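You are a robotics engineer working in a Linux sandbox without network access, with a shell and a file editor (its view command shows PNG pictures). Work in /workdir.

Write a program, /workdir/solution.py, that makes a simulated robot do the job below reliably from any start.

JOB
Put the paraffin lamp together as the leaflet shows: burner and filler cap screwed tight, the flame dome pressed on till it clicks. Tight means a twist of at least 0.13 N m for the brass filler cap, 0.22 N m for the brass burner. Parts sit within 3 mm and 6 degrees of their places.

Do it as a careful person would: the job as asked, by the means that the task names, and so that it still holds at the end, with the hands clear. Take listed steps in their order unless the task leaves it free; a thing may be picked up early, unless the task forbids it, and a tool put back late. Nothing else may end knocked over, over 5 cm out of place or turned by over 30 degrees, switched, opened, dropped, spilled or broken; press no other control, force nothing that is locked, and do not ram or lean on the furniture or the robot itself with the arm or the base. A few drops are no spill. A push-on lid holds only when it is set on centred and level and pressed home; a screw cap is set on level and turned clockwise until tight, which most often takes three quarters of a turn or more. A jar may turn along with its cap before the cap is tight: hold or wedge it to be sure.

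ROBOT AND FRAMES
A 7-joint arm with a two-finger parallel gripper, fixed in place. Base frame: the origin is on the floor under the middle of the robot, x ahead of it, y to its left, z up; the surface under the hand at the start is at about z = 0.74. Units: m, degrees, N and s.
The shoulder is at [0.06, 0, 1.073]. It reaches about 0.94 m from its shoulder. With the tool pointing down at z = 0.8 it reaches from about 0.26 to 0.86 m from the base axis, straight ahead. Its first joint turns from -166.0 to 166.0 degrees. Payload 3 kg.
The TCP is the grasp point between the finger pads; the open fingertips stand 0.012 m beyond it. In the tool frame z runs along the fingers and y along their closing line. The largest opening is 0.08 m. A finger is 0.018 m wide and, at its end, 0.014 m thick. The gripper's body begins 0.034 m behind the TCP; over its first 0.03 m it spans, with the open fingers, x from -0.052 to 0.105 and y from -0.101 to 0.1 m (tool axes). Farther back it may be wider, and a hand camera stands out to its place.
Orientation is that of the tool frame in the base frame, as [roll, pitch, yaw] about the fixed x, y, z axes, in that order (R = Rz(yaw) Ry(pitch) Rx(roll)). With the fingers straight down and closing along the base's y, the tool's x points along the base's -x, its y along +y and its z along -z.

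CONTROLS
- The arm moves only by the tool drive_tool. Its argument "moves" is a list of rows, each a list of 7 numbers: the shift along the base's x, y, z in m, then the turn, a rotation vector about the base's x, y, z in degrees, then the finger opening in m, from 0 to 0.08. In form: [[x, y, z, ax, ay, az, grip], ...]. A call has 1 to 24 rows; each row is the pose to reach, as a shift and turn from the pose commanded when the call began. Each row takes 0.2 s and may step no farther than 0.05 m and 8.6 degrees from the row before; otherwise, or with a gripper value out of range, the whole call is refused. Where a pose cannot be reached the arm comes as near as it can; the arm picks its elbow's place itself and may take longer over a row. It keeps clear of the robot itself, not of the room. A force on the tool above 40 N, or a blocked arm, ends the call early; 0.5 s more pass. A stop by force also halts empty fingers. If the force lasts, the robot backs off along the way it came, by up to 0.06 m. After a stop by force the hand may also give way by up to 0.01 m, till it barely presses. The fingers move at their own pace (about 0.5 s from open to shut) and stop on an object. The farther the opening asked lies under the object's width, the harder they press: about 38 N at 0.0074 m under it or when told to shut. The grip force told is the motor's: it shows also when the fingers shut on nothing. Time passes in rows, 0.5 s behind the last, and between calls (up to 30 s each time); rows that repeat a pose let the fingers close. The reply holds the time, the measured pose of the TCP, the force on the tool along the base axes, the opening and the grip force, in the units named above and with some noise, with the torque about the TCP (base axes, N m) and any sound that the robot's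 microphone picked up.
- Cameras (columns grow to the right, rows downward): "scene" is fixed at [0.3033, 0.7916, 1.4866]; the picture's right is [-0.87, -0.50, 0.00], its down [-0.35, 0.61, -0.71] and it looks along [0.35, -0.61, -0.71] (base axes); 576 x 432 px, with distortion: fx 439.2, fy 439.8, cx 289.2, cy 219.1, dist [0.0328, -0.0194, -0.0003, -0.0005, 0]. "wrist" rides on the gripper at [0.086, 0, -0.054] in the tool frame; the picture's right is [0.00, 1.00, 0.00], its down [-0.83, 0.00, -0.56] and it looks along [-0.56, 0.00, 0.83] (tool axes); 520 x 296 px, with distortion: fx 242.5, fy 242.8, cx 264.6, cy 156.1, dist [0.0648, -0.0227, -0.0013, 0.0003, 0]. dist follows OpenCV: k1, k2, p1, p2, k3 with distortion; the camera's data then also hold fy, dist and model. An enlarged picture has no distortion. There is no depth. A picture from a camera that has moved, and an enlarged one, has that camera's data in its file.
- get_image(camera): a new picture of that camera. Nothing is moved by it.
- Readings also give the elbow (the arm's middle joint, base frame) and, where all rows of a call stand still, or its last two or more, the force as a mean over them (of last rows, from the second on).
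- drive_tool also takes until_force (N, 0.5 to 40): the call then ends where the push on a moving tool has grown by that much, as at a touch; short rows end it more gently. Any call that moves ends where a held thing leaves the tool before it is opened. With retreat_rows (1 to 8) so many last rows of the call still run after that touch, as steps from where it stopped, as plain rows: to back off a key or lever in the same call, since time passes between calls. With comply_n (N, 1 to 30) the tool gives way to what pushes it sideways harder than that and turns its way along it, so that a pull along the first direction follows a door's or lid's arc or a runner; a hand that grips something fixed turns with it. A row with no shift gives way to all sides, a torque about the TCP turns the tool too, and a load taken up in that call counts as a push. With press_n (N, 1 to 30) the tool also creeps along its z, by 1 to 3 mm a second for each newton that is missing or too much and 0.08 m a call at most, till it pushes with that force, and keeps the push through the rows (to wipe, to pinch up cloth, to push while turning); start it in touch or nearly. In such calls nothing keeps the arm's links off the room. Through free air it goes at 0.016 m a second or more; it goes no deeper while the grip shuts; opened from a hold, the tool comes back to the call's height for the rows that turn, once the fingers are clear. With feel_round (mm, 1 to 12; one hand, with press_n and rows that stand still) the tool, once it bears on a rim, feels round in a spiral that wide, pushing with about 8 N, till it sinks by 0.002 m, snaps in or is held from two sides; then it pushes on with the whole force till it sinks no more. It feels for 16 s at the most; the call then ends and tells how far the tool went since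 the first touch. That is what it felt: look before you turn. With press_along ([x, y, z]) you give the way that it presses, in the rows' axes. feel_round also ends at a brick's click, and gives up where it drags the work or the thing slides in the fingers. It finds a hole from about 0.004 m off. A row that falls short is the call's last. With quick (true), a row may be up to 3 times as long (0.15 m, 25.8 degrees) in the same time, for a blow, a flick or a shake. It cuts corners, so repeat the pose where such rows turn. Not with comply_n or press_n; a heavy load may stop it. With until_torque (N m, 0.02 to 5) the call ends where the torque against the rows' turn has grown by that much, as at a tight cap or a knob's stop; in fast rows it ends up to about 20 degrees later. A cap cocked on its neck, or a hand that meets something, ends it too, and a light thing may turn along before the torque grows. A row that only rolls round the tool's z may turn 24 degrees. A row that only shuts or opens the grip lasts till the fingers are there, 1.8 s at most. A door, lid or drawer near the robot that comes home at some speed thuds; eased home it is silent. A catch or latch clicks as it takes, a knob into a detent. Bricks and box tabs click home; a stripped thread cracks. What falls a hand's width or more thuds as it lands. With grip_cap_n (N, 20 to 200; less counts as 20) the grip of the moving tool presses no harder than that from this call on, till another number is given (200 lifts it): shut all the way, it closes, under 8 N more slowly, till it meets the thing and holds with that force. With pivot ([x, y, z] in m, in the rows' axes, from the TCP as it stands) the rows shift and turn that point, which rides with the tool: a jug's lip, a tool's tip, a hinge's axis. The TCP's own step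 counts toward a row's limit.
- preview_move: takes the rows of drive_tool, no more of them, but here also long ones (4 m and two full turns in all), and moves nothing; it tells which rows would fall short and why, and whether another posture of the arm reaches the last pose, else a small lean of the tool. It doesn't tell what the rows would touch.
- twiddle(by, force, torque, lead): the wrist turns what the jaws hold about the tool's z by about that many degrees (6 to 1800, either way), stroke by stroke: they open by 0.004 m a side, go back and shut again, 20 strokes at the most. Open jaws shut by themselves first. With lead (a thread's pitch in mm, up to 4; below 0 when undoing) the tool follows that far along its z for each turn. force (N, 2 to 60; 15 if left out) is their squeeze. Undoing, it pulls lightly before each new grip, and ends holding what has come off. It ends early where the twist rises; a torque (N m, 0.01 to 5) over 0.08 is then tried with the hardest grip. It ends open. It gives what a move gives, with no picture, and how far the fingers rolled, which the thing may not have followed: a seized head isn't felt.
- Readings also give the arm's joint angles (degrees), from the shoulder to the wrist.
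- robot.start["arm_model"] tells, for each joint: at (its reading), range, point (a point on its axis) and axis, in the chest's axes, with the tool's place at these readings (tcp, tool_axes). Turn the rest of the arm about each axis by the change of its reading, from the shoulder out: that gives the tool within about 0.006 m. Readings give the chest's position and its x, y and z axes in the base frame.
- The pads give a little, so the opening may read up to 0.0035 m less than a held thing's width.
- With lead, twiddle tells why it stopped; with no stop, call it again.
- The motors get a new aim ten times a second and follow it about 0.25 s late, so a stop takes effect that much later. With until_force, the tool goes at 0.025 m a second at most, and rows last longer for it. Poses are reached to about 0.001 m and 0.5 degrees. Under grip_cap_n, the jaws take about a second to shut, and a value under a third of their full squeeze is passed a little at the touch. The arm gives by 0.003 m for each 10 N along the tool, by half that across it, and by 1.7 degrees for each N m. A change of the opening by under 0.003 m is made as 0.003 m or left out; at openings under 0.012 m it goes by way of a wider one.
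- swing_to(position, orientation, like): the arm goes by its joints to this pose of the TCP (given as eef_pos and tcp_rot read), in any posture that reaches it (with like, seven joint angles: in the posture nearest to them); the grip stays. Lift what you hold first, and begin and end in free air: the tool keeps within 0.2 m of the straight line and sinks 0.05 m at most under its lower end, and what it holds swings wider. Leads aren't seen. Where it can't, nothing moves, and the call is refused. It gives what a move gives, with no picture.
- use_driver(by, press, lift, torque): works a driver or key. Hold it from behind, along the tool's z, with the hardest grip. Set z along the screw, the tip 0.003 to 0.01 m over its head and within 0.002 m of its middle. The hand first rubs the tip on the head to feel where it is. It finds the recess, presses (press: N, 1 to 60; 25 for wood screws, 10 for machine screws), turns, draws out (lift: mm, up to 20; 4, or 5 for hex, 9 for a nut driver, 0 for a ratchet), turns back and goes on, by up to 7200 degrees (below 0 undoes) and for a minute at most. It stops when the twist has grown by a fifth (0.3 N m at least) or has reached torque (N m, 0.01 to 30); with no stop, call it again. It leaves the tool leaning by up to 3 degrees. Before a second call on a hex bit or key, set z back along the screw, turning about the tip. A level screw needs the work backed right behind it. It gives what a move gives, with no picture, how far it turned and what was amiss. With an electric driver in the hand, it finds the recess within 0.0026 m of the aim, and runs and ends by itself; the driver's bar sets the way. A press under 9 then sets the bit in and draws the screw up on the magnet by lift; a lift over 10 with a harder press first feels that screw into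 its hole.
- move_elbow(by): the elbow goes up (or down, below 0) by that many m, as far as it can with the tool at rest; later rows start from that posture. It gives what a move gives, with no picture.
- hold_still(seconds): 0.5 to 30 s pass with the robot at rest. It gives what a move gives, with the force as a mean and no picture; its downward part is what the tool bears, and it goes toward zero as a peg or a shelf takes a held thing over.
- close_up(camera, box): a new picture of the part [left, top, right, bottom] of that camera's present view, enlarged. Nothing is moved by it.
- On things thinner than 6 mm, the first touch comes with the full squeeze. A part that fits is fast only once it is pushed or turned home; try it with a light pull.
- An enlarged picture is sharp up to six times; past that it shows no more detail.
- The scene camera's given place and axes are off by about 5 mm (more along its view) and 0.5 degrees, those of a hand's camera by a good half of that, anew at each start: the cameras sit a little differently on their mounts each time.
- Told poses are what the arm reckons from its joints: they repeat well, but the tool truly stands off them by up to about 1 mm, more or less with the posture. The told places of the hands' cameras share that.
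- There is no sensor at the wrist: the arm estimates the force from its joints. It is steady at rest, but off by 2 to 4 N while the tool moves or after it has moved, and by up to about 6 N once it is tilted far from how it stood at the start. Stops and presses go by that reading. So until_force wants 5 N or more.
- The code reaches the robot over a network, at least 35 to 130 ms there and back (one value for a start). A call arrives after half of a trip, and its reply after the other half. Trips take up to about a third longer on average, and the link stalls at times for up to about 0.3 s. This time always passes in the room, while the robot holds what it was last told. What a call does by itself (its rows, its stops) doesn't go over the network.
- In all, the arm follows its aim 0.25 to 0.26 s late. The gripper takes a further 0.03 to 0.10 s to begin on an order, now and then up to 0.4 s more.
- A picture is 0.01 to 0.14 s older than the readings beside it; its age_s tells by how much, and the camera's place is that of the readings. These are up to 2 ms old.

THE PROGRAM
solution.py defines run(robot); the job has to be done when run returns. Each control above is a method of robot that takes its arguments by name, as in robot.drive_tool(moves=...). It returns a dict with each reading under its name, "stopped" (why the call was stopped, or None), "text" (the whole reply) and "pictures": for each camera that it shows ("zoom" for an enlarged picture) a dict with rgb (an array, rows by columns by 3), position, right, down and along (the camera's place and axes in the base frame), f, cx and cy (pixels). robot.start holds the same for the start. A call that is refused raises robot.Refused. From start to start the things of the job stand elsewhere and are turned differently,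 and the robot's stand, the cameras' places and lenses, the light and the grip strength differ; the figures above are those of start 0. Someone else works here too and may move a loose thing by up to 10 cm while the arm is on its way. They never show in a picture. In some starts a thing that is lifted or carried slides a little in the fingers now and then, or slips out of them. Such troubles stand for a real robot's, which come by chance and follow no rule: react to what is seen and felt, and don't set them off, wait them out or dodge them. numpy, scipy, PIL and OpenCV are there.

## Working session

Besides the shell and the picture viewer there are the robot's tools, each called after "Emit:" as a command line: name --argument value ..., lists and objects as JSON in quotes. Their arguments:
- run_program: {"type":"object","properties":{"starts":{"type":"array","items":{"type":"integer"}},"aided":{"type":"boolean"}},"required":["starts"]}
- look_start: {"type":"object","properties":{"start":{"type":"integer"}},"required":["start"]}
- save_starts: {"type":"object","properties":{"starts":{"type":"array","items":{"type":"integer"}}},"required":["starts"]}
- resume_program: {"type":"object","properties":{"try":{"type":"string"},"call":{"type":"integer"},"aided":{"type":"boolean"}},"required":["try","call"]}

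Start 0 reads:
time: 0.0
eef_pos: [0.3579, 0.155, 1.0754]
tcp_rot: [-180.0, 0.0, -180.0]
force: [0.0, 0.0, 0.0]
moment: [0.0, 0.0, 0.0]
opening: 0.08
gripper_force: 0.1
joint angles: [26.1, -39.0, 1.2, 154.1, 0.9, 64.9, 26.8]
elbow: [-0.0619, -0.0579, 1.3701]
chest position: [-0.0001, -0.0, 1.0732]
chest axes: [[1.0, 0.0, 0.0], [0.0, 1.0, 0.0], [0.0, 0.0, 1.0]]
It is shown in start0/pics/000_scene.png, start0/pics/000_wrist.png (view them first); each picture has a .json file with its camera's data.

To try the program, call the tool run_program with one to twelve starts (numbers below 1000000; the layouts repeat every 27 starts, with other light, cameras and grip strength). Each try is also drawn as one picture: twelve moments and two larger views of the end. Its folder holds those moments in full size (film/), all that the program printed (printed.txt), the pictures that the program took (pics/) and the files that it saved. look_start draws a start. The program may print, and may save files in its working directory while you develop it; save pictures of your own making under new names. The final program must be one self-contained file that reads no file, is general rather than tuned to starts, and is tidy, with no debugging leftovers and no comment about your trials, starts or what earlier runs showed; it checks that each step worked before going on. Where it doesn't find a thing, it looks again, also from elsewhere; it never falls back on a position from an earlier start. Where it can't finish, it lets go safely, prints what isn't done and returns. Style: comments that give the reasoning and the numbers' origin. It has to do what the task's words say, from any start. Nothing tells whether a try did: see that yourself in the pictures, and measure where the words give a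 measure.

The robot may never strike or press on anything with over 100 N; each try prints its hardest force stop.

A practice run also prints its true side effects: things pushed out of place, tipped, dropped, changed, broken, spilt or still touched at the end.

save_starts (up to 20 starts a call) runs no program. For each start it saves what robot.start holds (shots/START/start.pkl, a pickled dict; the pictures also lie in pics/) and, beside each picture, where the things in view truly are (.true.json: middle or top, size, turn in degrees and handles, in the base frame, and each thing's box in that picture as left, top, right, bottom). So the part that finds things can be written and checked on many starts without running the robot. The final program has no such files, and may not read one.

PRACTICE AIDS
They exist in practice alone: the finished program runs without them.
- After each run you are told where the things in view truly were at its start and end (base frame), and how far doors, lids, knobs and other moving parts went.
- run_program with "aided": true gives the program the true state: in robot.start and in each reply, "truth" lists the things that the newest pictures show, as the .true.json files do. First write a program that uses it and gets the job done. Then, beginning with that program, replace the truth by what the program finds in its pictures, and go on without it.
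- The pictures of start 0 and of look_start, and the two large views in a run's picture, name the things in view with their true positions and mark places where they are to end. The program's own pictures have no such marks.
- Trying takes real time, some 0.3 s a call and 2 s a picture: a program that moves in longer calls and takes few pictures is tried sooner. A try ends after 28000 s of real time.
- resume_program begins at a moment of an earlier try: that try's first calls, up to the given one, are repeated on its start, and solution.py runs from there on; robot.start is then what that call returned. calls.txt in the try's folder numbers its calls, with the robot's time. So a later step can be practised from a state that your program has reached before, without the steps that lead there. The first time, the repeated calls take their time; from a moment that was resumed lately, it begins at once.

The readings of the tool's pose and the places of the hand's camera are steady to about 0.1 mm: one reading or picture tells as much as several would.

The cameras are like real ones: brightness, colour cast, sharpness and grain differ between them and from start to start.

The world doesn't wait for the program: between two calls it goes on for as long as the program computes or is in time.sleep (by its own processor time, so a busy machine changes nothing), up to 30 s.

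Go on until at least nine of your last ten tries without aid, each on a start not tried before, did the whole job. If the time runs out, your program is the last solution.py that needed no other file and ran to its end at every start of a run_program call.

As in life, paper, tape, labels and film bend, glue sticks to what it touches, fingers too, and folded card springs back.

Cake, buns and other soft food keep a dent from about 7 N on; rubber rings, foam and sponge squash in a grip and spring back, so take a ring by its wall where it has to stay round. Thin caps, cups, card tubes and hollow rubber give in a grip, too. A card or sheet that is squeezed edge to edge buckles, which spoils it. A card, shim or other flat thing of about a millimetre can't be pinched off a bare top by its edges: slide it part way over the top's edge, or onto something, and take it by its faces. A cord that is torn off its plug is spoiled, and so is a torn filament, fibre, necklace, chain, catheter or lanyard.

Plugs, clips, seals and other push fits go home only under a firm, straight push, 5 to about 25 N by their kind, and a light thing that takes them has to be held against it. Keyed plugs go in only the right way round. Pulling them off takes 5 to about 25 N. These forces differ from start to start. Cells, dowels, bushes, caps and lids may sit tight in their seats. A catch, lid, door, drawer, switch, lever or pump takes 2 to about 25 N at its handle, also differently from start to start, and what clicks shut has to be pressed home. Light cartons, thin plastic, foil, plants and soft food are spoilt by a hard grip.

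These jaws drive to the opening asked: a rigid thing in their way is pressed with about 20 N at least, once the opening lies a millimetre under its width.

```bash
cd /workdir; ls -laR . | head -50; cat start0/pics/*.json; nproc; python3 -c "import cv2, scipy, numpy; print(cv2.__version__, scipy.__version__, numpy.__version__)"
```

```text
.:
total 16
drwxr-xr-x  4 agent agent 4096 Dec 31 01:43 .
drwxr-xr-x 22 root  root  4096 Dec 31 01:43 ..
drwxr-xr-x  2 agent agent 4096 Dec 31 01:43 pics
drwxr-xr-x  3 agent agent 4096 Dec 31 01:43 start0

./pics:
total 8
drwxr-xr-x 2 agent agent 4096 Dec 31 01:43 .
drwxr-xr-x 4 agent agent 4096 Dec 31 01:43 ..

./start0:
total 12
drwxr-xr-x 3 agent agent 4096 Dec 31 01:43 .
drwxr-xr-x 4 agent agent 4096 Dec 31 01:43 ..
drwxr-xr-x 2 agent agent 4096 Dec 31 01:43 pics

./start0/pics:
total 584
drwxr-xr-x 2 agent agent   4096 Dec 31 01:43 .
drwxr-xr-x 3 agent agent   4096 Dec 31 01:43 ..
-rw-r--r-- 1 agent agent    278 Jan  1  1970 000_scene.json
-rw-r--r-- 1 agent agent 357827 Jan  1  1970 000_scene.png
-rw-r--r-- 1 agent agent    274 Jan  1  1970 000_wrist.json
-rw-r--r-- 1 agent agent 220129 Jan  1  1970 000_wrist.png
{"position": [0.3033, 0.7916, 1.4866], "right": [-0.8666, -0.499, 0.0], "down": [-0.3532, 0.6134, -0.7064], "along": [0.3525, -0.6122, -0.7078], "f": 439.2, "cx": 289.2, "cy": 219.1, "fy": 439.8, "dist": [0.0328, -0.0194, -0.0003, -0.0005, 0], "model": "radial", "age_s": 0.133}{"position": [0.2724, 0.1548, 1.1285], "right": [0.0003, 1.0, 0.0005], "down": [0.8268, -0.0005, 0.5625], "along": [0.5625, 0.0003, -0.8268], "f": 242.5, "cx": 264.6, "cy": 156.1, "fy": 242.8, "dist": [0.0648, -0.0227, -0.0013, 0.0003, 0], "model": "radial", "age_s": 0.115}2
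4.12.0 1.16.1 2.3.5
```

View /workdir/start0/pics/000_scene.png

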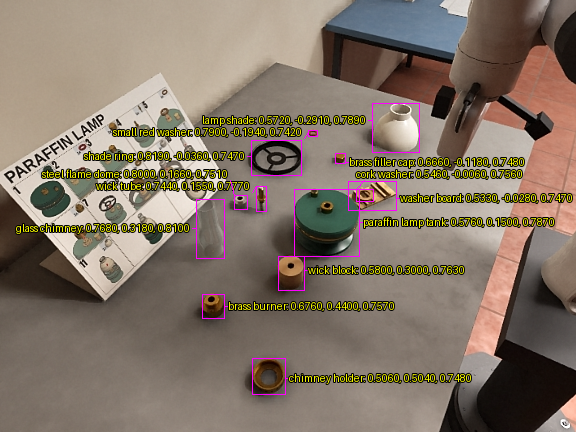

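View /workdir/start0/pics/000_wrist.png

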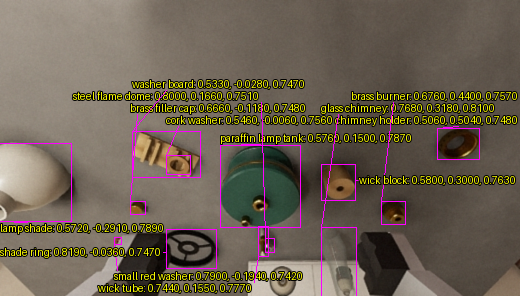

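Emit:
save_starts --starts '[0,1,2,3,4,5,6,7,8,9,10,11,12,13,14,15,16,17,18,19]'

```text
shots/0: start.pkl, pics/000_scene.true.json, pics/000_wrist.true.json
shots/1: start.pkl, pics/000_scene.true.json, pics/000_wrist.true.json
shots/2: start.pkl, pics/000_scene.true.json, pics/000_wrist.true.json
shots/3: start.pkl, pics/000_scene.true.json, pics/000_wrist.true.json
shots/4: start.pkl, pics/000_scene.true.json, pics/000_wrist.true.json
shots/5: start.pkl, pics/000_scene.true.json, pics/000_wrist.true.json
shots/6: start.pkl, pics/000_scene.true.json, pics/000_wrist.true.json
shots/7: start.pkl, pics/000_scene.true.json, pics/000_wrist.true.json
shots/8: start.pkl, pics/000_scene.true.json, pics/000_wrist.true.json
shots/9: start.pkl, pics/000_scene.true.json, pics/000_wrist.true.json
shots/10: start.pkl, pics/000_scene.true.json, pics/000_wrist.true.json
shots/11: start.pkl, pics/000_scene.true.json, pics/000_wrist.true.json
shots/12: start.pkl, pics/000_scene.true.json, pics/000_wrist.true.json
shots/13: start.pkl, pics/000_scene.true.json, pics/000_wrist.true.json
shots/14: start.pkl, pics/000_scene.true.json, pics/000_wrist.true.json
shots/15: start.pkl, pics/000_scene.true.json, pics/000_wrist.true.json
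shots/16: start.pkl, pics/000_scene.true.json, pics/000_wrist.true.json
shots/17: start.pkl, pics/000_scene.true.json, pics/000_wrist.true.json
shots/18: start.pkl, pics/000_scene.true.json, pics/000_wrist.true.json
shots/19: start.pkl, pics/000_scene.true.json, pics/000_wrist.true.json
```

```bash
cd /workdir; cat > solution.py <<'EOF'
import numpy as np, pickle
from PIL import Image
def run(robot):
    s = robot.start
    for k,v in s.items():
        if k!='pictures': print(k, v)
    for i,box in enumerate([[0,60,220,310],[0,130,110,230],[70,70,200,170],[30,190,140,300],[100,130,220,250],[180,120,400,300]]):
        r = robot.close_up(camera='scene', box=box)
        print(r['text'])
        print({k:(v if k!='rgb' else v.shape) for k,v in r['pictures']['zoom'].items()})
EOF
```

```text
(no output)
```

Emit:
run_program --starts '[0]' --aided true

```text
start 0: the program ran to its end; ended at 0 s after 6 calls; force stops 0; side effects: none; picture: runs/002_start0/film.png
truly, at the start (base frame, m): paraffin lamp tank middle [0.576, 0.15, 0.787], turned -31.0 degrees; small red washer middle [0.79, -0.194, 0.742], turned 175.0 degrees; wick tube middle [0.744, 0.155, 0.777], turned 153.0 degrees; cork washer middle [0.546, -0.006, 0.756], turned -119.0 degrees; shade ring middle [0.819, -0.036, 0.747], turned -170.0 degrees; chimney holder middle [0.506, 0.504, 0.748], turned 43.0 degrees; glass chimney middle [0.768, 0.318, 0.81], turned 162.0 degrees; lamp shade middle [0.572, -0.291, 0.789], turned -150.0 degrees; brass filler cap middle [0.666, -0.118, 0.748], turned -85.0 degrees; brass burner middle [0.676, 0.44, 0.757], turned -138.0 degrees; steel flame dome middle [0.8, 0.166, 0.751], turned 50.0 degrees; wick block middle [0.58, 0.3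, 0.763], turned -90.0 degrees; washer board middle [0.533, -0.028, 0.747], turned -119.0 degrees
truly, at the end (base frame, m): paraffin lamp tank middle [0.576, 0.15, 0.787], turned -31.0 degrees; small red washer middle [0.79, -0.194, 0.742], turned 175.0 degrees; wick tube middle [0.744, 0.155, 0.777], turned 153.0 degrees; cork washer middle [0.546, -0.006, 0.756], turned -119.0 degrees; shade ring middle [0.819, -0.036, 0.747], turned -170.0 degrees; chimney holder middle [0.506, 0.504, 0.748], turned 43.0 degrees; glass chimney middle [0.768, 0.318, 0.81], turned 162.0 degrees; lamp shade middle [0.572, -0.291, 0.789], turned -150.0 degrees; brass filler cap middle [0.666, -0.118, 0.748], turned -85.0 degrees; brass burner middle [0.676, 0.44, 0.757], turned -138.0 degrees; steel flame dome middle [0.8, 0.166, 0.751], turned 50.0 degrees; wick block middle [0.58, 0.3, 0.763], turned -90.0 degrees; washer board middle [0.533, -0.028, 0.747], turned -119.0 degrees
4.9, 26.75], 'range': [[-164.0, 164.0], [-99.0, 99.0], [-164.0, 164.0], [6.0, 174.0], [-164.0, 164.0], [-33.0, 179.0], [-209.0, 119.0]], 'point': [[0.06, 0.0, 0.0], [0.06, 0.0, 0.0], [-0.1186, -0.0877, 0.2455], [-0.0619, -0.0578, 0.2974], [0.2794, 0.1155, 0.2094], [0.2794, 0.1155, 0.2094], [0.358, 0.1551, 0.1024]], 'axis': [[0.0, 0.0, 1.0], [-0.4405, 0.8977, 0.0], [-0.5653, -0.2774, 0.7768], [-0.4555, 0.8901, -0.0136], [0.8089, 0.4075, -0.4238], [-0.4497, 0.8932, 0.0003], [0.0002, 0.0005, -1.0]], 'slides': [False, False, False, False, False, False, False], 'tcp': [0.358, 0.1551, 0.0024], 'tool_axes': [[-1.0, 0.0004, -0.0002], [0.0004, 1.0, 0.0005], [0.0002, 0.0005, -1.0]]}
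1.75 times; it has an f, cx and cy of its own
{'position': array([0.3033, 0.7916, 1.4866]), 'right': array([-0.8666, -0.499 ,  0.    ]), 'down': array([-0.3532,  0.6134, -0.7064]), 'along': array([ 0.3525, -0.6122, -0.7078]), 'f': 768.6, 'cx': 504.6, 'cy': 276.5, 'age_s': 0.13, 'rgb': (435, 576, 3)}
4.39 times; it has an f, cx and cy of its own
{'position': array([0.3033, 0.7916, 1.4866]), 'right': array([-0.8666, -0.499 ,  0.    ]), 'down': array([-0.3532,  0.6134, -0.7064]), 'along': array([ 0.3525, -0.6122, -0.7078]), 'f': 1927.3, 'cx': 1265.4, 'cy': 387.7, 'age_s': 0.136, 'rgb': (435, 576, 3)}
4.37 times; it has an f, cx and cy of its own
{'position': array([0.3033, 0.7916, 1.4866]), 'right': array([-0.8666, -0.499 ,  0.    ]), 'down': array([-0.3532,  0.6134, -0.7064]), 'along': array([ 0.3525, -0.6122, -0.7078]), 'f': 1921.0, 'cx': 957.3, 'cy': 647.8, 'age_s': 0.119, 'rgb': (435, 576, 3)}
3.98 times; it has an f, cx and cy of its own
{'position': array([0.3033, 0.7916, 1.4866]), 'right': array([-0.8666, -0.499 ,  0.    ]), 'down': array([-0.3532,  0.6134, -0.7064]), 'along': array([ 0.3525, -0.6122, -0.7078]), 'f': 1748.0, 'cx': 1094.1, 'cy': 115.0, 'age_s': 0.126, 'rgb': (435, 576, 3)}
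3.64 times; it has an f, cx and cy of its own
{'position': array([0.3033, 0.7916, 1.4866]), 'right': array([-0.8666, -0.499 ,  0.    ]), 'down': array([-0.3532,  0.6134, -0.7064]), 'along': array([ 0.3525, -0.6122, -0.7078]), 'f': 1598.1, 'cx': 755.6, 'cy': 322.9, 'age_s': 0.132, 'rgb': (435, 576, 3)}
2.43 times; it has an f, cx and cy of its own
{'position': array([0.3033, 0.7916, 1.4866]), 'right': array([-0.8666, -0.499 ,  0.    ]), 'down': array([-0.3532,  0.6134, -0.7064]), 'along': array([ 0.3525, -0.6122, -0.7078]), 'f': 1065.2, 'cx': 285.8, 'cy': 239.4, 'age_s': 0.132, 'rgb': (435, 576, 3)}
```

```bash
cd /workdir; ls -R runs; cat runs/002_start0/printed.txt | cut -c1-3000; cat shots/0/pics/000_scene.true.json
```

```text
runs:
002_start0

runs/002_start0:
calls.txt
film
film.png
pics
printed.txt
solution.py

runs/002_start0/film:
00_0s.png
01_0s.png
02_0s.png
03_0s.png
04_0s.png
05_0s.png
06_0s.png
07_0s.png
08_0s.png
09_0s.png
10_0s.png
11_0s.png

runs/002_start0/pics:
000_scene.json
000_scene.png
000_wrist.json
000_wrist.png
001_zoom.json
001_zoom.png
002_zoom.json
002_zoom.png
003_zoom.json
003_zoom.png
004_zoom.json
004_zoom.png
005_zoom.json
005_zoom.png
006_zoom.json
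006_zoom.png
stopped None
text time: 0.0
eef_pos: [0.3579, 0.155, 1.0754]
tcp_rot: [-180.0, 0.0, -180.0]
force: [0.0, 0.0, 0.0]
moment: [0.0, 0.0, 0.0]
opening: 0.08
gripper_force: 0.1
joint angles: [26.1, -39.0, 1.2, 154.1, 0.9, 64.9, 26.8]
elbow: [-0.0619, -0.0579, 1.3701]
chest position: [-0.0001, -0.0, 1.0732]
chest axes: [[1.0, 0.0, 0.0], [0.0, 1.0, 0.0], [0.0, 0.0, 1.0]]
time 0.0
eef_pos [0.3579, 0.155, 1.0754]
tcp_rot [-180.0, 0.0, -180.0]
force [0.0, 0.0, 0.0]
moment [0.0, 0.0, 0.0]
opening 0.08
gripper_force 0.1
joint angles [26.1, -39.0, 1.2, 154.1, 0.9, 64.9, 26.8]
elbow [-0.0619, -0.0579, 1.3701]
chest position [-0.0001, -0.0, 1.0732]
chest axes [[1.0, 0.0, 0.0], [0.0, 1.0, 0.0], [0.0, 0.0, 1.0]]
truth [{'name': 'paraffin lamp tank', 'centre': [0.576, 0.15, 0.787], 'size': [0.141, 0.141, 0.094], 'yaw': -31.0, 'tilt': 0, 'foot_top_z': [0.74, 0.834]}, {'name': 'small red washer', 'centre': [0.79, -0.194, 0.742], 'size': [0.027, 0.027, 0.004], 'yaw': 175.0, 'tilt': 0, 'foot_top_z': [0.74, 0.744]}, {'name': 'wick tube', 'centre': [0.744, 0.155, 0.777], 'size': [0.022, 0.022, 0.075], 'yaw': 153.0, 'tilt': 0, 'foot_top_z': [0.74, 0.815]}, {'name': 'cork washer', 'centre': [0.546, -0.006, 0.756], 'size': [0.042, 0.042, 0.004], 'yaw': -119.0, 'tilt': 0, 'foot_top_z': [0.754, 0.758]}, {'name': 'shade ring', 'centre': [0.819, -0.036, 0.747], 'size': [0.138, 0.138, 0.014], 'yaw': -170.0, 'tilt': 0, 'foot_top_z': [0.74, 0.754]}, {'name': 'chimney holder', 'centre': [0.506, 0.504, 0.748], 'size': [0.056, 0.056, 0.016], 'yaw': 43.0, 'tilt': 0, 'foot_top_z': [0.74, 0.756]}, {'name': 'glass chimney', 'centre': [0.768, 0.318, 0.81], 'size': [0.054, 0.053, 0.14], 'yaw': 162.0, 'tilt': 0, 'foot_top_z': [0.74, 0.88]}, {'name': 'lamp shade', 'centre': [0.572, -0.291, 0.789], 'size':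 [0.13, 0.13, 0.098], 'yaw': -150.0, 'tilt': 0, 'foot_top_z': [0.74, 0.838]}, {'name': 'brass filler cap', 'centre': [0.666, -0.118, 0.748], 'size': [0.025, 0.025, 0.016], 'yaw': -85.0, 'tilt': 0, 'foot_top_z': [0.74, 0.756]}, {'name': 'brass burner', 'centre': [0.676, 0.44, 0.757], 'size': [0.042, 0.042, 0.034], 'yaw': -138.0, 'tilt': 0, 'foot_top_z': [0.74, 0.774]}, {'name': 'steel flame dome', 'centre': [0.8, 0.166, 0.751], 'size': [0.032, 0.032, 0.022], 'yaw': 50.0, 'tilt': 0, 'foot_top_z': [0.74, 0.762]}, {'name': 'wick block', 'centre': [0.58, 0.3, 0.763], 'size': [0.052, 0.052, 0.046], 'yaw': -90.0, 'tilt': 0, 'foot_top_z': [0.74, 0.786]}, {'name': 'washer board', 'centre': [0.533, -0.028, 0.747], 'size': [0.11, 0.056, 0.014], 'yaw': -119.0, 'tilt': 0, 'foot_top_z': [0.74, 0.754]}]
arm_model {'at': [26.14, -39.03, 1.24, 154.1, 0.88, 64.9, 26.75], 'range': [[-164.0, 164.0], [-99.0, 99.0], [-164.0, 164.0], [6.0, 174.0], [-164.0, 164.0], [-33.0, 179.0], [-209.0, 119.0]], 'point': [[0.06, 0.0, 0.0], [0.06, 0.0, 0.0], [-0.1186, -0.0877, 0.2455], [-0.0619, -0.0578, 0.2974], [0.2794, 0.1155, 0.2094], [0.2794, 0.1155, 0.2094], [0.358, 0.1551, 0.1024]], 'axis': [[0.0, 0.0, 1.0], [-0.4405, 0.8977, 0.0], [-0.5653, -0.2774, 0.7768], [-0.4555, 0.8901, -0.0136], [0.8089, 0.4075, -0.4238], [-0.4497, 0.8932, 0.0003], [0.0002, 0.0005, -1.0]], 'slides': [False, False, False, False, False, False, False], 'tcp': [0.358, 0.1551, 0.0024], 'tool_axes': [[-1.0, 0.0004, -0.0002], [0.0004, 1.0, 0.0005], [0.0002, 0.0005, -1.0]]}
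1.75 times; it has an f, cx and cy of its own
{'position': array([0.3033, 0.7916, 1.4866]), 'right': array([-0.8666, -0.499 ,  0.    ]), 'down': array([-0.3532,  0.6134, -0.7064]), 'along': array([ 0.3525, -0.6122, -0.7078]), 'f': 768.6, 'cx': 504.6, 'cy': 276.5, 'age_s': 0.13, 'rgb': (435, 576, 3)}
4.39 times; it has an f, cx and cy of its own
{'position': array([0.3033, 0.7916, 1.4866]), 'right': array([-0.8666, -0.499 ,  0.    ]), 'down': array([-0.3532,  0.6134, -0.7064]), 'along': array([ 0.3525, -0.6122, -0.7078]), 'f': 1927.3, 'cx': 1265.4, 'cy': 387.7, 'age_s': 0.136, 'rgb': (435, 576, 3)}
4.37 times; it has an f, cx and cy of its own
{'position': array([0.3033, 0.7916, 1.4866]), 'right': array([-0.8666, -0.499 ,  0.    ]), 'down': array([-0.3532,  0.6134, -0.7064]), 'along': array([ 0.3525, -0.6122, -0.7078]), 'f': 1921.0, 'cx': 957.3, 'cy': 647.8, 'age_s': 0.119, 'rgb': (435, 576, 3)}
3.98 times; it has an f, cx and cy of its own
{'position': array([0.3033, 0.7916, 1.4866]), 'right': array([-0.8666, -0.499 ,  0.    ]), 'down': array([-0.3532,  0.6134, -0.7064]), 'along': array([ 0.3525, -0.6122, -0.7078]), 'f': 1748.0, 'cx': 1094.1, 'cy': 115.0, 'age_s': 0.126, 'rgb': (435, 576, 3)}
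3.64 times; it has an f, cx and cy of its own
{'position': array([0.3033, 0.7916, 1.4866]), 'right': array([-0.8666, -0.499 ,  0.    ]), 'down': array([-0.3532,  0.6134, -0.7064]), 'along': array([ 0.3525, -0.6122, -0.7078]), 'f': 1598.1, 'cx': 755.6, 'cy': 322.9, 'age_s': 0.132, 'rgb': (435, 576, 3)}
2.43 times; it has an f, cx and cy of its own
{'position': array([0.3033, 0.7916, 1.4866]), 'right': array([-0.8666, -0.499 ,  0.    ]), 'down': array([-0.3532,  0.6134, -0.7064]), 'along': array([ 0.3525, -0.6122, -0.7078]), 'f': 1065.2, 'cx': 285.8, 'cy': 239.4, 'age_s': 0.132, 'rgb': (435, 576, 3)}
{"time_s": 0.0, "things": [{"name": "paraffin lamp tank", "centre": [0.576, 0.15, 0.787], "size": [0.141, 0.141, 0.094], "yaw": -31.0, "tilt": 0, "foot_top_z": [0.74, 0.834], "box": [294, 189, 359, 256]}, {"name": "small red washer", "centre": [0.79, -0.194, 0.742], "size": [0.027, 0.027, 0.004], "yaw": 175.0, "tilt": 0, "foot_top_z": [0.74, 0.744], "box": [308, 130, 317, 136]}, {"name": "wick tube", "centre": [0.744, 0.155, 0.777], "size": [0.022, 0.022, 0.075], "yaw": 153.0, "tilt": 0, "foot_top_z": [0.74, 0.815], "box": [256, 186, 266, 211]}, {"name": "cork washer", "centre": [0.546, -0.006, 0.756], "size": [0.042, 0.042, 0.004], "yaw": -119.0, "tilt": 0, "foot_top_z": [0.754, 0.758], "box": [356, 189, 373, 201]}, {"name": "shade ring", "centre": [0.819, -0.036, 0.747], "size": [0.138, 0.138, 0.014], "yaw": -170.0, "tilt": 0, "foot_top_z": [0.74, 0.754], "box": [251, 140, 301, 175]}, {"name": "chimney holder", "centre": [0.506, 0.504, 0.748], "size": [0.056, 0.056, 0.016], "yaw": 43.0, "tilt": 0, "foot_top_z": [0.74, 0.756], "box": [252, 358, 285, 394]}, {"name": "glass chimney", "centre": [0.768, 0.318, 0.81], "size": [0.054, 0.053, 0.14], "yaw": 162.0, "tilt": 0, "foot_top_z":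 [0.74, 0.88], "box": [196, 199, 224, 258]}, {"name": "lamp shade", "centre": [0.572, -0.291, 0.789], "size": [0.13, 0.13, 0.098], "yaw": -150.0, "tilt": 0, "foot_top_z": [0.74, 0.838], "box": [372, 103, 419, 152]}, {"name": "brass filler cap", "centre": [0.666, -0.118, 0.748], "size": [0.025, 0.025, 0.016], "yaw": -85.0, "tilt": 0, "foot_top_z": [0.74, 0.756], "box": [335, 153, 345, 163]}, {"name": "brass burner", "centre": [0.676, 0.44, 0.757], "size": [0.042, 0.042, 0.034], "yaw": -138.0, "tilt": 0, "foot_top_z": [0.74, 0.774], "box": [202, 294, 224, 318]}, {"name": "steel flame dome", "centre": [0.8, 0.166, 0.751], "size": [0.032, 0.032, 0.022], "yaw": 50.0, "tilt": 0, "foot_top_z": [0.74, 0.762], "box": [234, 195, 247, 209]}, {"name": "wick block", "centre": [0.58, 0.3, 0.763], "size": [0.052, 0.052, 0.046], "yaw": -90.0, "tilt": 0, "foot_top_z": [0.74, 0.786], "box": [278, 256, 304, 290]}, {"name": "washer board", "centre": [0.533, -0.028, 0.747], "size": [0.11, 0.056, 0.014], "yaw": -119.0, "tilt": 0, "foot_top_z": [0.74, 0.754], "box": [348, 181, 396, 210]}]}
```

View /workdir/runs/002_start0/pics/001_zoom.png

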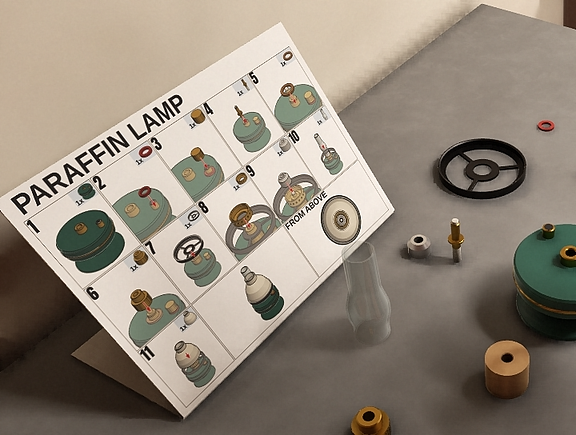

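View /workdir/runs/002_start0/pics/006_zoom.png

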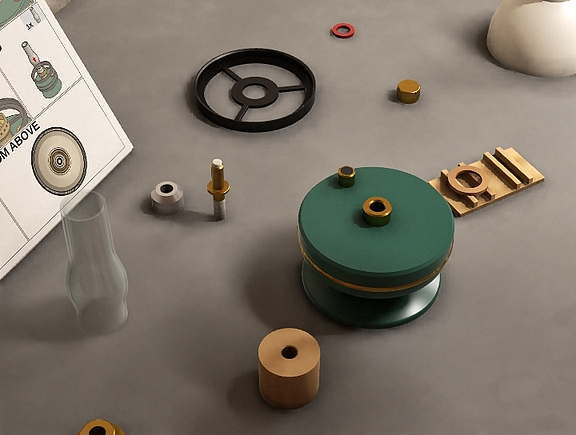

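View /workdir/runs/002_start0/film.png

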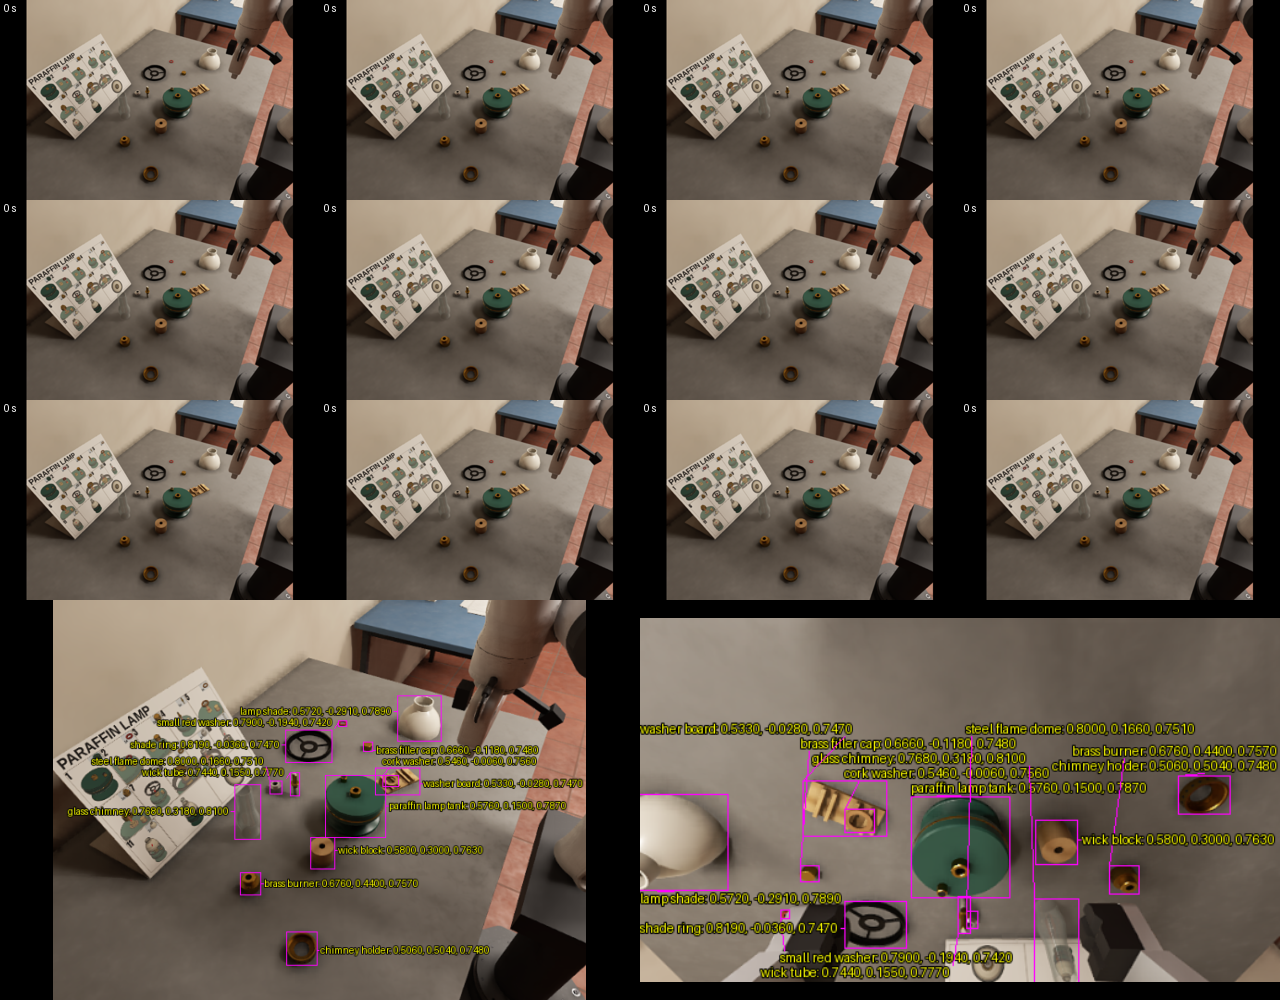

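```bash
cd /workdir; mkdir -p dev; cat > dev/mont.py <<'EOF'
import sys, numpy as np
from PIL import Image, ImageDraw
def mont(files, cols, out, scale=1.0, labels=None):
    ims=[Image.open(f).convert('RGB') if isinstance(f,str) else Image.fromarray(f) for f in files]
    ims=[i.resize((int(i.width*scale),int(i.height*scale)),Image.LANCZOS) for i in ims]
    w=max(i.width for i in ims);h=max(i.height for i in ims)
    rows=(len(ims)+cols-1)//cols
    M=Image.new('RGB',(w*cols,h*rows))
    for k,i in enumerate(ims):
        M.paste(i,((k%cols)*w,(k//cols)*h))
        lab = labels[k] if labels else (files[k] if isinstance(files[k],str) else str(k))
        ImageDraw.Draw(M).text(((k%cols)*w+3,(k//cols)*h+3),str(lab)[-40:],fill=(255,255,0))
    M.save(out)
if __name__=='__main__':
    mont(sys.argv[4:],int(sys.argv[2]),sys.argv[1],float(sys.argv[3]))
EOF
python3 dev/mont.py dev/m1.png 3 1 shots/{1,2,3,4,5,6,7,8,9}/pics/000_scene.png
python3 - <<'EOF'
import json,pickle
for s in range(20):
    d=pickle.load(open(f'shots/{s}/start.pkl','rb'))
    T={}
    for c in ('scene','wrist'):
        for t in json.load(open(f'shots/{s}/pics/000_{c}.true.json'))['things']: T[t['name']]=t
    print(s,d['eef_pos'],d['tcp_rot'],d['chest position'],d['pictures']['scene']['position'], d['pictures']['scene']['f'],d['pictures']['wrist']['f'],len(T))
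    print('   ',' | '.join(f"{k.split()[-2][:4]}{k.split()[-1][:4]} {t['centre'][0]:.2f},{t['centre'][1]:.2f},{t['foot_top_z'][0]:.3f}" for k,t in T.items()))
EOF
```

```text
0 [0.3579, 0.155, 1.0754] [-180.0, 0.0, -180.0] [-0.0001, -0.0, 1.0732] [0.3033 0.7916 1.4866] 439.2 242.5 13
    lamptank 0.58,0.15,0.740 | redwash 0.79,-0.19,0.740 | wicktube 0.74,0.15,0.740 | corkwash 0.55,-0.01,0.754 | shadring 0.82,-0.04,0.740 | chimhold 0.51,0.50,0.740 | glaschim 0.77,0.32,0.740 | lampshad 0.57,-0.29,0.740 | fillcap 0.67,-0.12,0.740 | brasburn 0.68,0.44,0.740 | flamdome 0.80,0.17,0.740 | wickbloc 0.58,0.30,0.740 | washboar 0.53,-0.03,0.740
1 [0.3939, -0.2189, 1.0293] [-180.0, 0.0, 180.0] [-0.0, 0.0, 1.073] [0.3969 0.2368 1.8358] 473.8 242.5 12
    lamptank 0.68,0.22,0.740 | redwash 0.54,0.29,0.740 | wicktube 0.56,0.09,0.740 | corkwash 0.45,0.12,0.754 | shadring 0.76,-0.02,0.740 | chimhold 0.63,0.36,0.740 | glaschim 0.72,0.39,0.740 | lampshad 0.67,-0.21,0.740 | fillcap 0.52,-0.11,0.740 | brasburn 0.62,0.46,0.740 | flamdome 0.58,0.54,0.740 | washboar 0.47,0.10,0.740
2 [0.4999, 0.1833, 1.0405] [180.0, 0.0, 179.9] [-0.0, -0.0001, 1.073] [ 0.1025 -0.7413  1.4876] 526.3 242.5 13
    lamptank 0.68,0.07,0.740 | redwash 0.39,0.03,0.740 | wicktube 0.61,0.32,0.740 | corkwash 0.52,0.05,0.754 | shadring 0.68,-0.16,0.740 | chimhold 0.54,0.36,0.740 | glaschim 0.66,0.43,0.740 | lampshad 0.57,-0.38,0.740 | fillcap 0.47,-0.21,0.740 | brasburn 0.50,0.15,0.740 | flamdome 0.47,0.22,0.740 | wickbloc 0.53,0.25,0.740 | washboar 0.52,0.03,0.740
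3 [0.5159, 0.0107, 1.0832] [180.0, 0.0, 180.0] [-0.0, -0.0002, 1.0729] [ 0.5566 -0.1365  1.8686] 304.6 242.5 12
    lamptank 0.57,0.17,0.740 | redwash 0.77,-0.14,0.740 | wicktube 0.70,0.44,0.740 | corkwash 0.61,0.03,0.754 | shadring 0.77,0.03,0.740 | chimhold 0.75,0.30,0.740 | glaschim 0.61,0.66,0.740 | lampshad 0.71,-0.27,0.740 | fillcap 0.58,-0.14,0.740 | brasburn 0.63,0.42,0.740 | flamdome 0.61,0.52,0.740 | washboar 0.61,0.00,0.740
4 [0.3664, -0.1828, 1.1063] [179.8, 0.1, -179.9] [0.0, -0.0001, 1.0732] [0.4559 0.0407 1.9446] 373.8 242.5 12
    lamptank 0.80,0.08,0.740 | redwash 0.66,0.15,0.740 | wicktube 0.74,0.21,0.740 | corkwash 0.57,-0.07,0.754 | shadring 0.76,-0.09,0.740 | chimhold 0.54,0.05,0.740 | glaschim 0.45,0.27,0.740 | lampshad 0.54,-0.34,0.740 | fillcap 0.65,-0.27,0.740 | brasburn 0.71,0.41,0.740 | flamdome 0.67,0.08,0.740 | washboar 0.56,-0.10,0.740
5 [0.3293, -0.267, 1.0598] [180.0, 0.0, 180.0] [0.0001, -0.0001, 1.0732] [ 0.2911 -0.0626  1.9572] 510.1 242.5 13
    lamptank 0.39,-0.30,0.740 | redwash 0.58,-0.45,0.740 | wicktube 0.69,-0.25,0.740 | corkwash 0.44,-0.49,0.754 | shadring 0.48,-0.65,0.740 | chimhold 0.77,-0.20,0.740 | glaschim 0.67,-0.33,0.740 | lampshad 0.28,-0.74,0.740 | fillcap 0.14,-0.44,0.740 | brasburn 0.60,-0.57,0.740 | flamdome 0.55,-0.08,0.740 | wickbloc 0.59,-0.23,0.740 | washboar 0.41,-0.50,0.740
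6 [0.4897, 0.0933, 1.039] [180.0, 0.0, -179.9] [0.0001, 0.0001, 1.0731] [ 0.3785 -0.664   1.5686] 368.0 242.5 13
    lamptank 0.70,0.06,0.740 | redwash 0.83,-0.07,0.740 | wicktube 0.72,-0.09,0.740 | corkwash 0.64,-0.07,0.754 | shadring 0.82,-0.18,0.740 | chimhold 0.64,0.30,0.740 | glaschim 0.77,0.43,0.740 | lampshad 0.71,-0.42,0.740 | fillcap 0.85,-0.01,0.740 | brasburn 0.60,0.42,0.740 | flamdome 0.83,0.11,0.740 | wickbloc 0.68,0.20,0.740 | washboar 0.64,-0.09,0.740
7 [0.4435, -0.1834, 1.0502] [180.0, 0.1, -179.8] [0.0001, -0.0001, 1.073] [0.4432 0.2183 1.9124] 474.5 242.5 12
    lamptank 0.72,0.12,0.740 | redwash 0.76,-0.08,0.744 | wicktube 0.69,0.23,0.740 | corkwash 0.49,0.06,0.754 | shadring 0.78,-0.08,0.740 | chimhold 0.49,0.39,0.740 | glaschim 0.71,0.46,0.740 | lampshad 0.78,-0.27,0.740 | fillcap 0.54,-0.14,0.740 | brasburn 0.81,0.31,0.740 | flamdome 0.59,0.62,0.740 | washboar 0.49,0.03,0.740
8 [0.341, 0.3526, 1.062] [-180.0, 0.1, -180.0] [0.0001, 0.0, 1.0731] [0.3058 0.3189 1.8534] 529.2 242.5 12
    lamptank 0.65,0.23,0.740 | redwash 0.63,-0.13,0.740 | wicktube 0.57,0.11,0.740 | corkwash 0.61,0.02,0.754 | shadring 0.81,0.04,0.740 | chimhold 0.48,0.23,0.740 | glaschim 0.68,0.46,0.740 | lampshad 0.88,-0.19,0.740 | fillcap 0.39,-0.08,0.740 | brasburn 0.67,0.11,0.740 | flamdome 0.44,0.51,0.740 | wickbloc 0.58,0.35,0.740
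9 [0.4034, -0.2028, 1.0916] [180.0, 0.0, -180.0] [0.0, 0.0, 1.0729] [0.2977 0.2988 1.9173] 439.2 242.5 12
    lamptank 0.69,0.15,0.740 | redwash 0.53,-0.09,0.740 | wicktube 0.42,0.19,0.740 | corkwash 0.49,0.03,0.754 | shadring 0.75,-0.04,0.740 | chimhold 0.74,0.42,0.740 | glaschim 0.57,0.42,0.740 | lampshad 0.84,-0.28,0.740 | fillcap 0.60,-0.14,0.740 | brasburn 0.66,0.41,0.740 | flamdome 0.79,0.32,0.740 | washboar 0.49,0.01,0.740
10 [0.468, 0.1303, 1.0174] [180.0, -0.1, 180.0] [-0.0001, 0.0, 1.073] [ 0.2084 -0.3266  2.0953] 532.8 242.5 13
    lamptank 0.64,0.08,0.740 | redwash 0.46,0.09,0.740 | wicktube 0.71,0.20,0.740 | corkwash 0.49,-0.09,0.754 | shadring 0.73,-0.12,0.740 | chimhold 0.34,0.28,0.740 | glaschim 0.66,0.40,0.740 | lampshad 0.71,-0.32,0.740 | fillcap 0.54,-0.28,0.740 | brasburn 0.64,0.23,0.740 | flamdome 0.43,0.17,0.740 | wickbloc 0.53,0.25,0.740 | washboar 0.50,-0.12,0.740
11 [0.4513, -0.2049, 1.1223] [180.0, 0.0, -180.0] [0.0, 0.0002, 1.0731] [0.4042 0.1276 1.8332] 490.8 242.5 12
    lamptank 0.75,0.13,0.740 | redwash 0.70,-0.00,0.740 | wicktube 0.70,0.49,0.740 | corkwash 0.52,-0.04,0.754 | shadring 0.89,-0.10,0.740 | chimhold 0.77,0.43,0.740 | glaschim 0.76,0.34,0.740 | lampshad 0.62,-0.29,0.740 | fillcap 0.53,-0.18,0.740 | brasburn 0.62,0.03,0.740 | flamdome 0.67,0.39,0.740 | washboar 0.52,-0.06,0.740
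12 [0.3241, 0.3551, 1.1152] [-179.9, 0.0, -180.0] [0.0001, 0.0001, 1.0731] [0.1023 0.3075 2.1352] 575.8 242.5 12
    lamptank 0.55,0.25,0.740 | redwash 0.72,0.07,0.737 | wicktube 0.81,0.15,0.740 | corkwash 0.52,0.08,0.754 | shadring 0.77,0.02,0.740 | chimhold 0.47,0.49,0.740 | glaschim 0.64,0.52,0.740 | lampshad 0.57,-0.13,0.740 | fillcap 0.81,-0.25,0.740 | brasburn 0.72,0.44,0.740 | flamdome 0.77,0.31,0.740 | wickbloc 0.58,0.40,0.740
13 [0.4485, -0.0179, 1.0813] [-179.9, 0.1, -179.9] [-0.0001, 0.0, 1.0728] [0.1243 0.3505 1.883 ] 456.6 242.5 12
    lamptank 0.60,0.24,0.740 | redwash 0.83,0.20,0.740 | wicktube 0.38,0.32,0.740 | corkwash 0.52,0.05,0.754 | shadring 0.70,0.04,0.740 | chimhold 0.66,0.51,0.740 | glaschim 0.34,0.47,0.740 | lampshad 0.70,-0.17,0.740 | fillcap 0.43,-0.10,0.740 | brasburn 0.44,0.20,0.740 | flamdome 0.51,0.62,0.740 | washboar 0.53,0.03,0.740
14 [0.5241, 0.014, 1.0643] [179.9, 0.0, 179.8] [-0.0, 0.0, 1.0729] [ 0.0922 -0.0893  2.2267] 575.8 242.5 13
    lamptank 0.46,0.08,0.740 | redwash 0.43,-0.26,0.740 | wicktube 0.68,0.23,0.740 | corkwash 0.51,-0.10,0.754 | shadring 0.71,-0.04,0.740 | chimhold 0.35,0.30,0.740 | glaschim 0.71,0.10,0.740 | lampshad 0.71,-0.32,0.740 | fillcap 0.58,-0.08,0.740 | brasburn 0.52,0.38,0.740 | flamdome 0.68,0.45,0.740 | washboar 0.51,-0.12,0.740 | wickbloc 0.53,0.25,0.740
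15 [0.4202, 0.0056, 1.0685] [180.0, 0.0, -180.0] [0.0, -0.0, 1.0728] [0.4365 0.2498 1.8944] 396.6 242.5 13
    lamptank 0.73,0.18,0.740 | redwash 0.66,-0.08,0.740 | wicktube 0.65,0.49,0.740 | corkwash 0.45,-0.07,0.754 | shadring 0.87,-0.24,0.740 | chimhold 0.48,0.20,0.740 | glaschim 0.51,0.31,0.740 | lampshad 0.40,-0.28,0.740 | fillcap 0.74,-0.05,0.740 | brasburn 0.42,0.31,0.740 | flamdome 0.71,0.40,0.740 | washboar 0.45,-0.09,0.740 | wickbloc 0.58,0.20,0.740
16 [0.3583, 0.1827, 1.1164] [-180.0, 0.0, 180.0] [-0.0001, 0.0, 1.073] [0.4268 0.2839 1.9434] 455.7 242.5 11
    lamptank 0.74,0.10,0.740 | redwash 0.57,-0.02,0.740 | wicktube 0.46,0.24,0.740 | corkwash 0.62,-0.10,0.754 | shadring 0.79,-0.14,0.740 | chimhold 0.50,0.08,0.740 | glaschim 0.84,0.41,0.740 | lampshad 0.79,-0.32,0.740 | fillcap 0.48,-0.10,0.740 | brasburn 0.65,0.40,0.740 | flamdome 0.71,0.24,0.740
17 [0.4038, 0.074, 1.1193] [-180.0, 0.0, -180.0] [-0.0001, 0.0001, 1.0731] [0.353  0.1139 1.9214] 453.3 242.5 13
    lamptank 0.76,0.03,0.740 | redwash 0.41,-0.20,0.740 | wicktube 0.54,0.51,0.740 | corkwash 0.50,-0.10,0.754 | shadring 0.70,-0.20,0.740 | chimhold 0.70,0.18,0.740 | glaschim 0.58,0.12,0.740 | lampshad 0.61,-0.39,0.740 | fillcap 0.56,-0.02,0.740 | brasburn 0.53,0.33,0.740 | flamdome 0.74,0.35,0.740 | wickbloc 0.58,0.20,0.740 | washboar 0.49,-0.12,0.740
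18 [0.4051, 0.1335, 1.0426] [-180.0, 0.0, 179.9] [-0.0001, -0.0002, 1.0729] [0.4244 0.2282 1.9066] 480.5 242.5 13
    lamptank 0.74,0.19,0.740 | redwash 0.59,0.12,0.740 | wicktube 0.68,0.37,0.740 | corkwash 0.57,-0.08,0.754 | shadring 0.73,-0.07,0.740 | chimhold 0.45,0.12,0.740 | glaschim 0.76,0.33,0.740 | lampshad 0.61,-0.31,0.740 | fillcap 0.50,-0.05,0.740 | brasburn 0.49,0.31,0.740 | flamdome 0.78,0.50,0.740 | wickbloc 0.58,0.25,0.740 | washboar 0.57,-0.11,0.740
19 [0.4704, -0.2097, 1.1182] [-180.0, 0.0, -180.0] [-0.0001, 0.0001, 1.0731] [0.2435 0.2796 1.862 ] 485.7 242.5 12
    lamptank 0.74,0.07,0.740 | redwash 0.57,0.16,0.740 | wicktube 0.72,0.28,0.740 | corkwash 0.52,-0.09,0.754 | shadring 0.71,-0.12,0.740 | chimhold 0.45,0.42,0.740 | glaschim 0.48,0.25,0.740 | lampshad 0.64,-0.29,0.740 | fillcap 0.46,0.01,0.740 | brasburn 0.65,0.48,0.740 | flamdome 0.79,0.36,0.740 | washboar 0.53,-0.12,0.740
```

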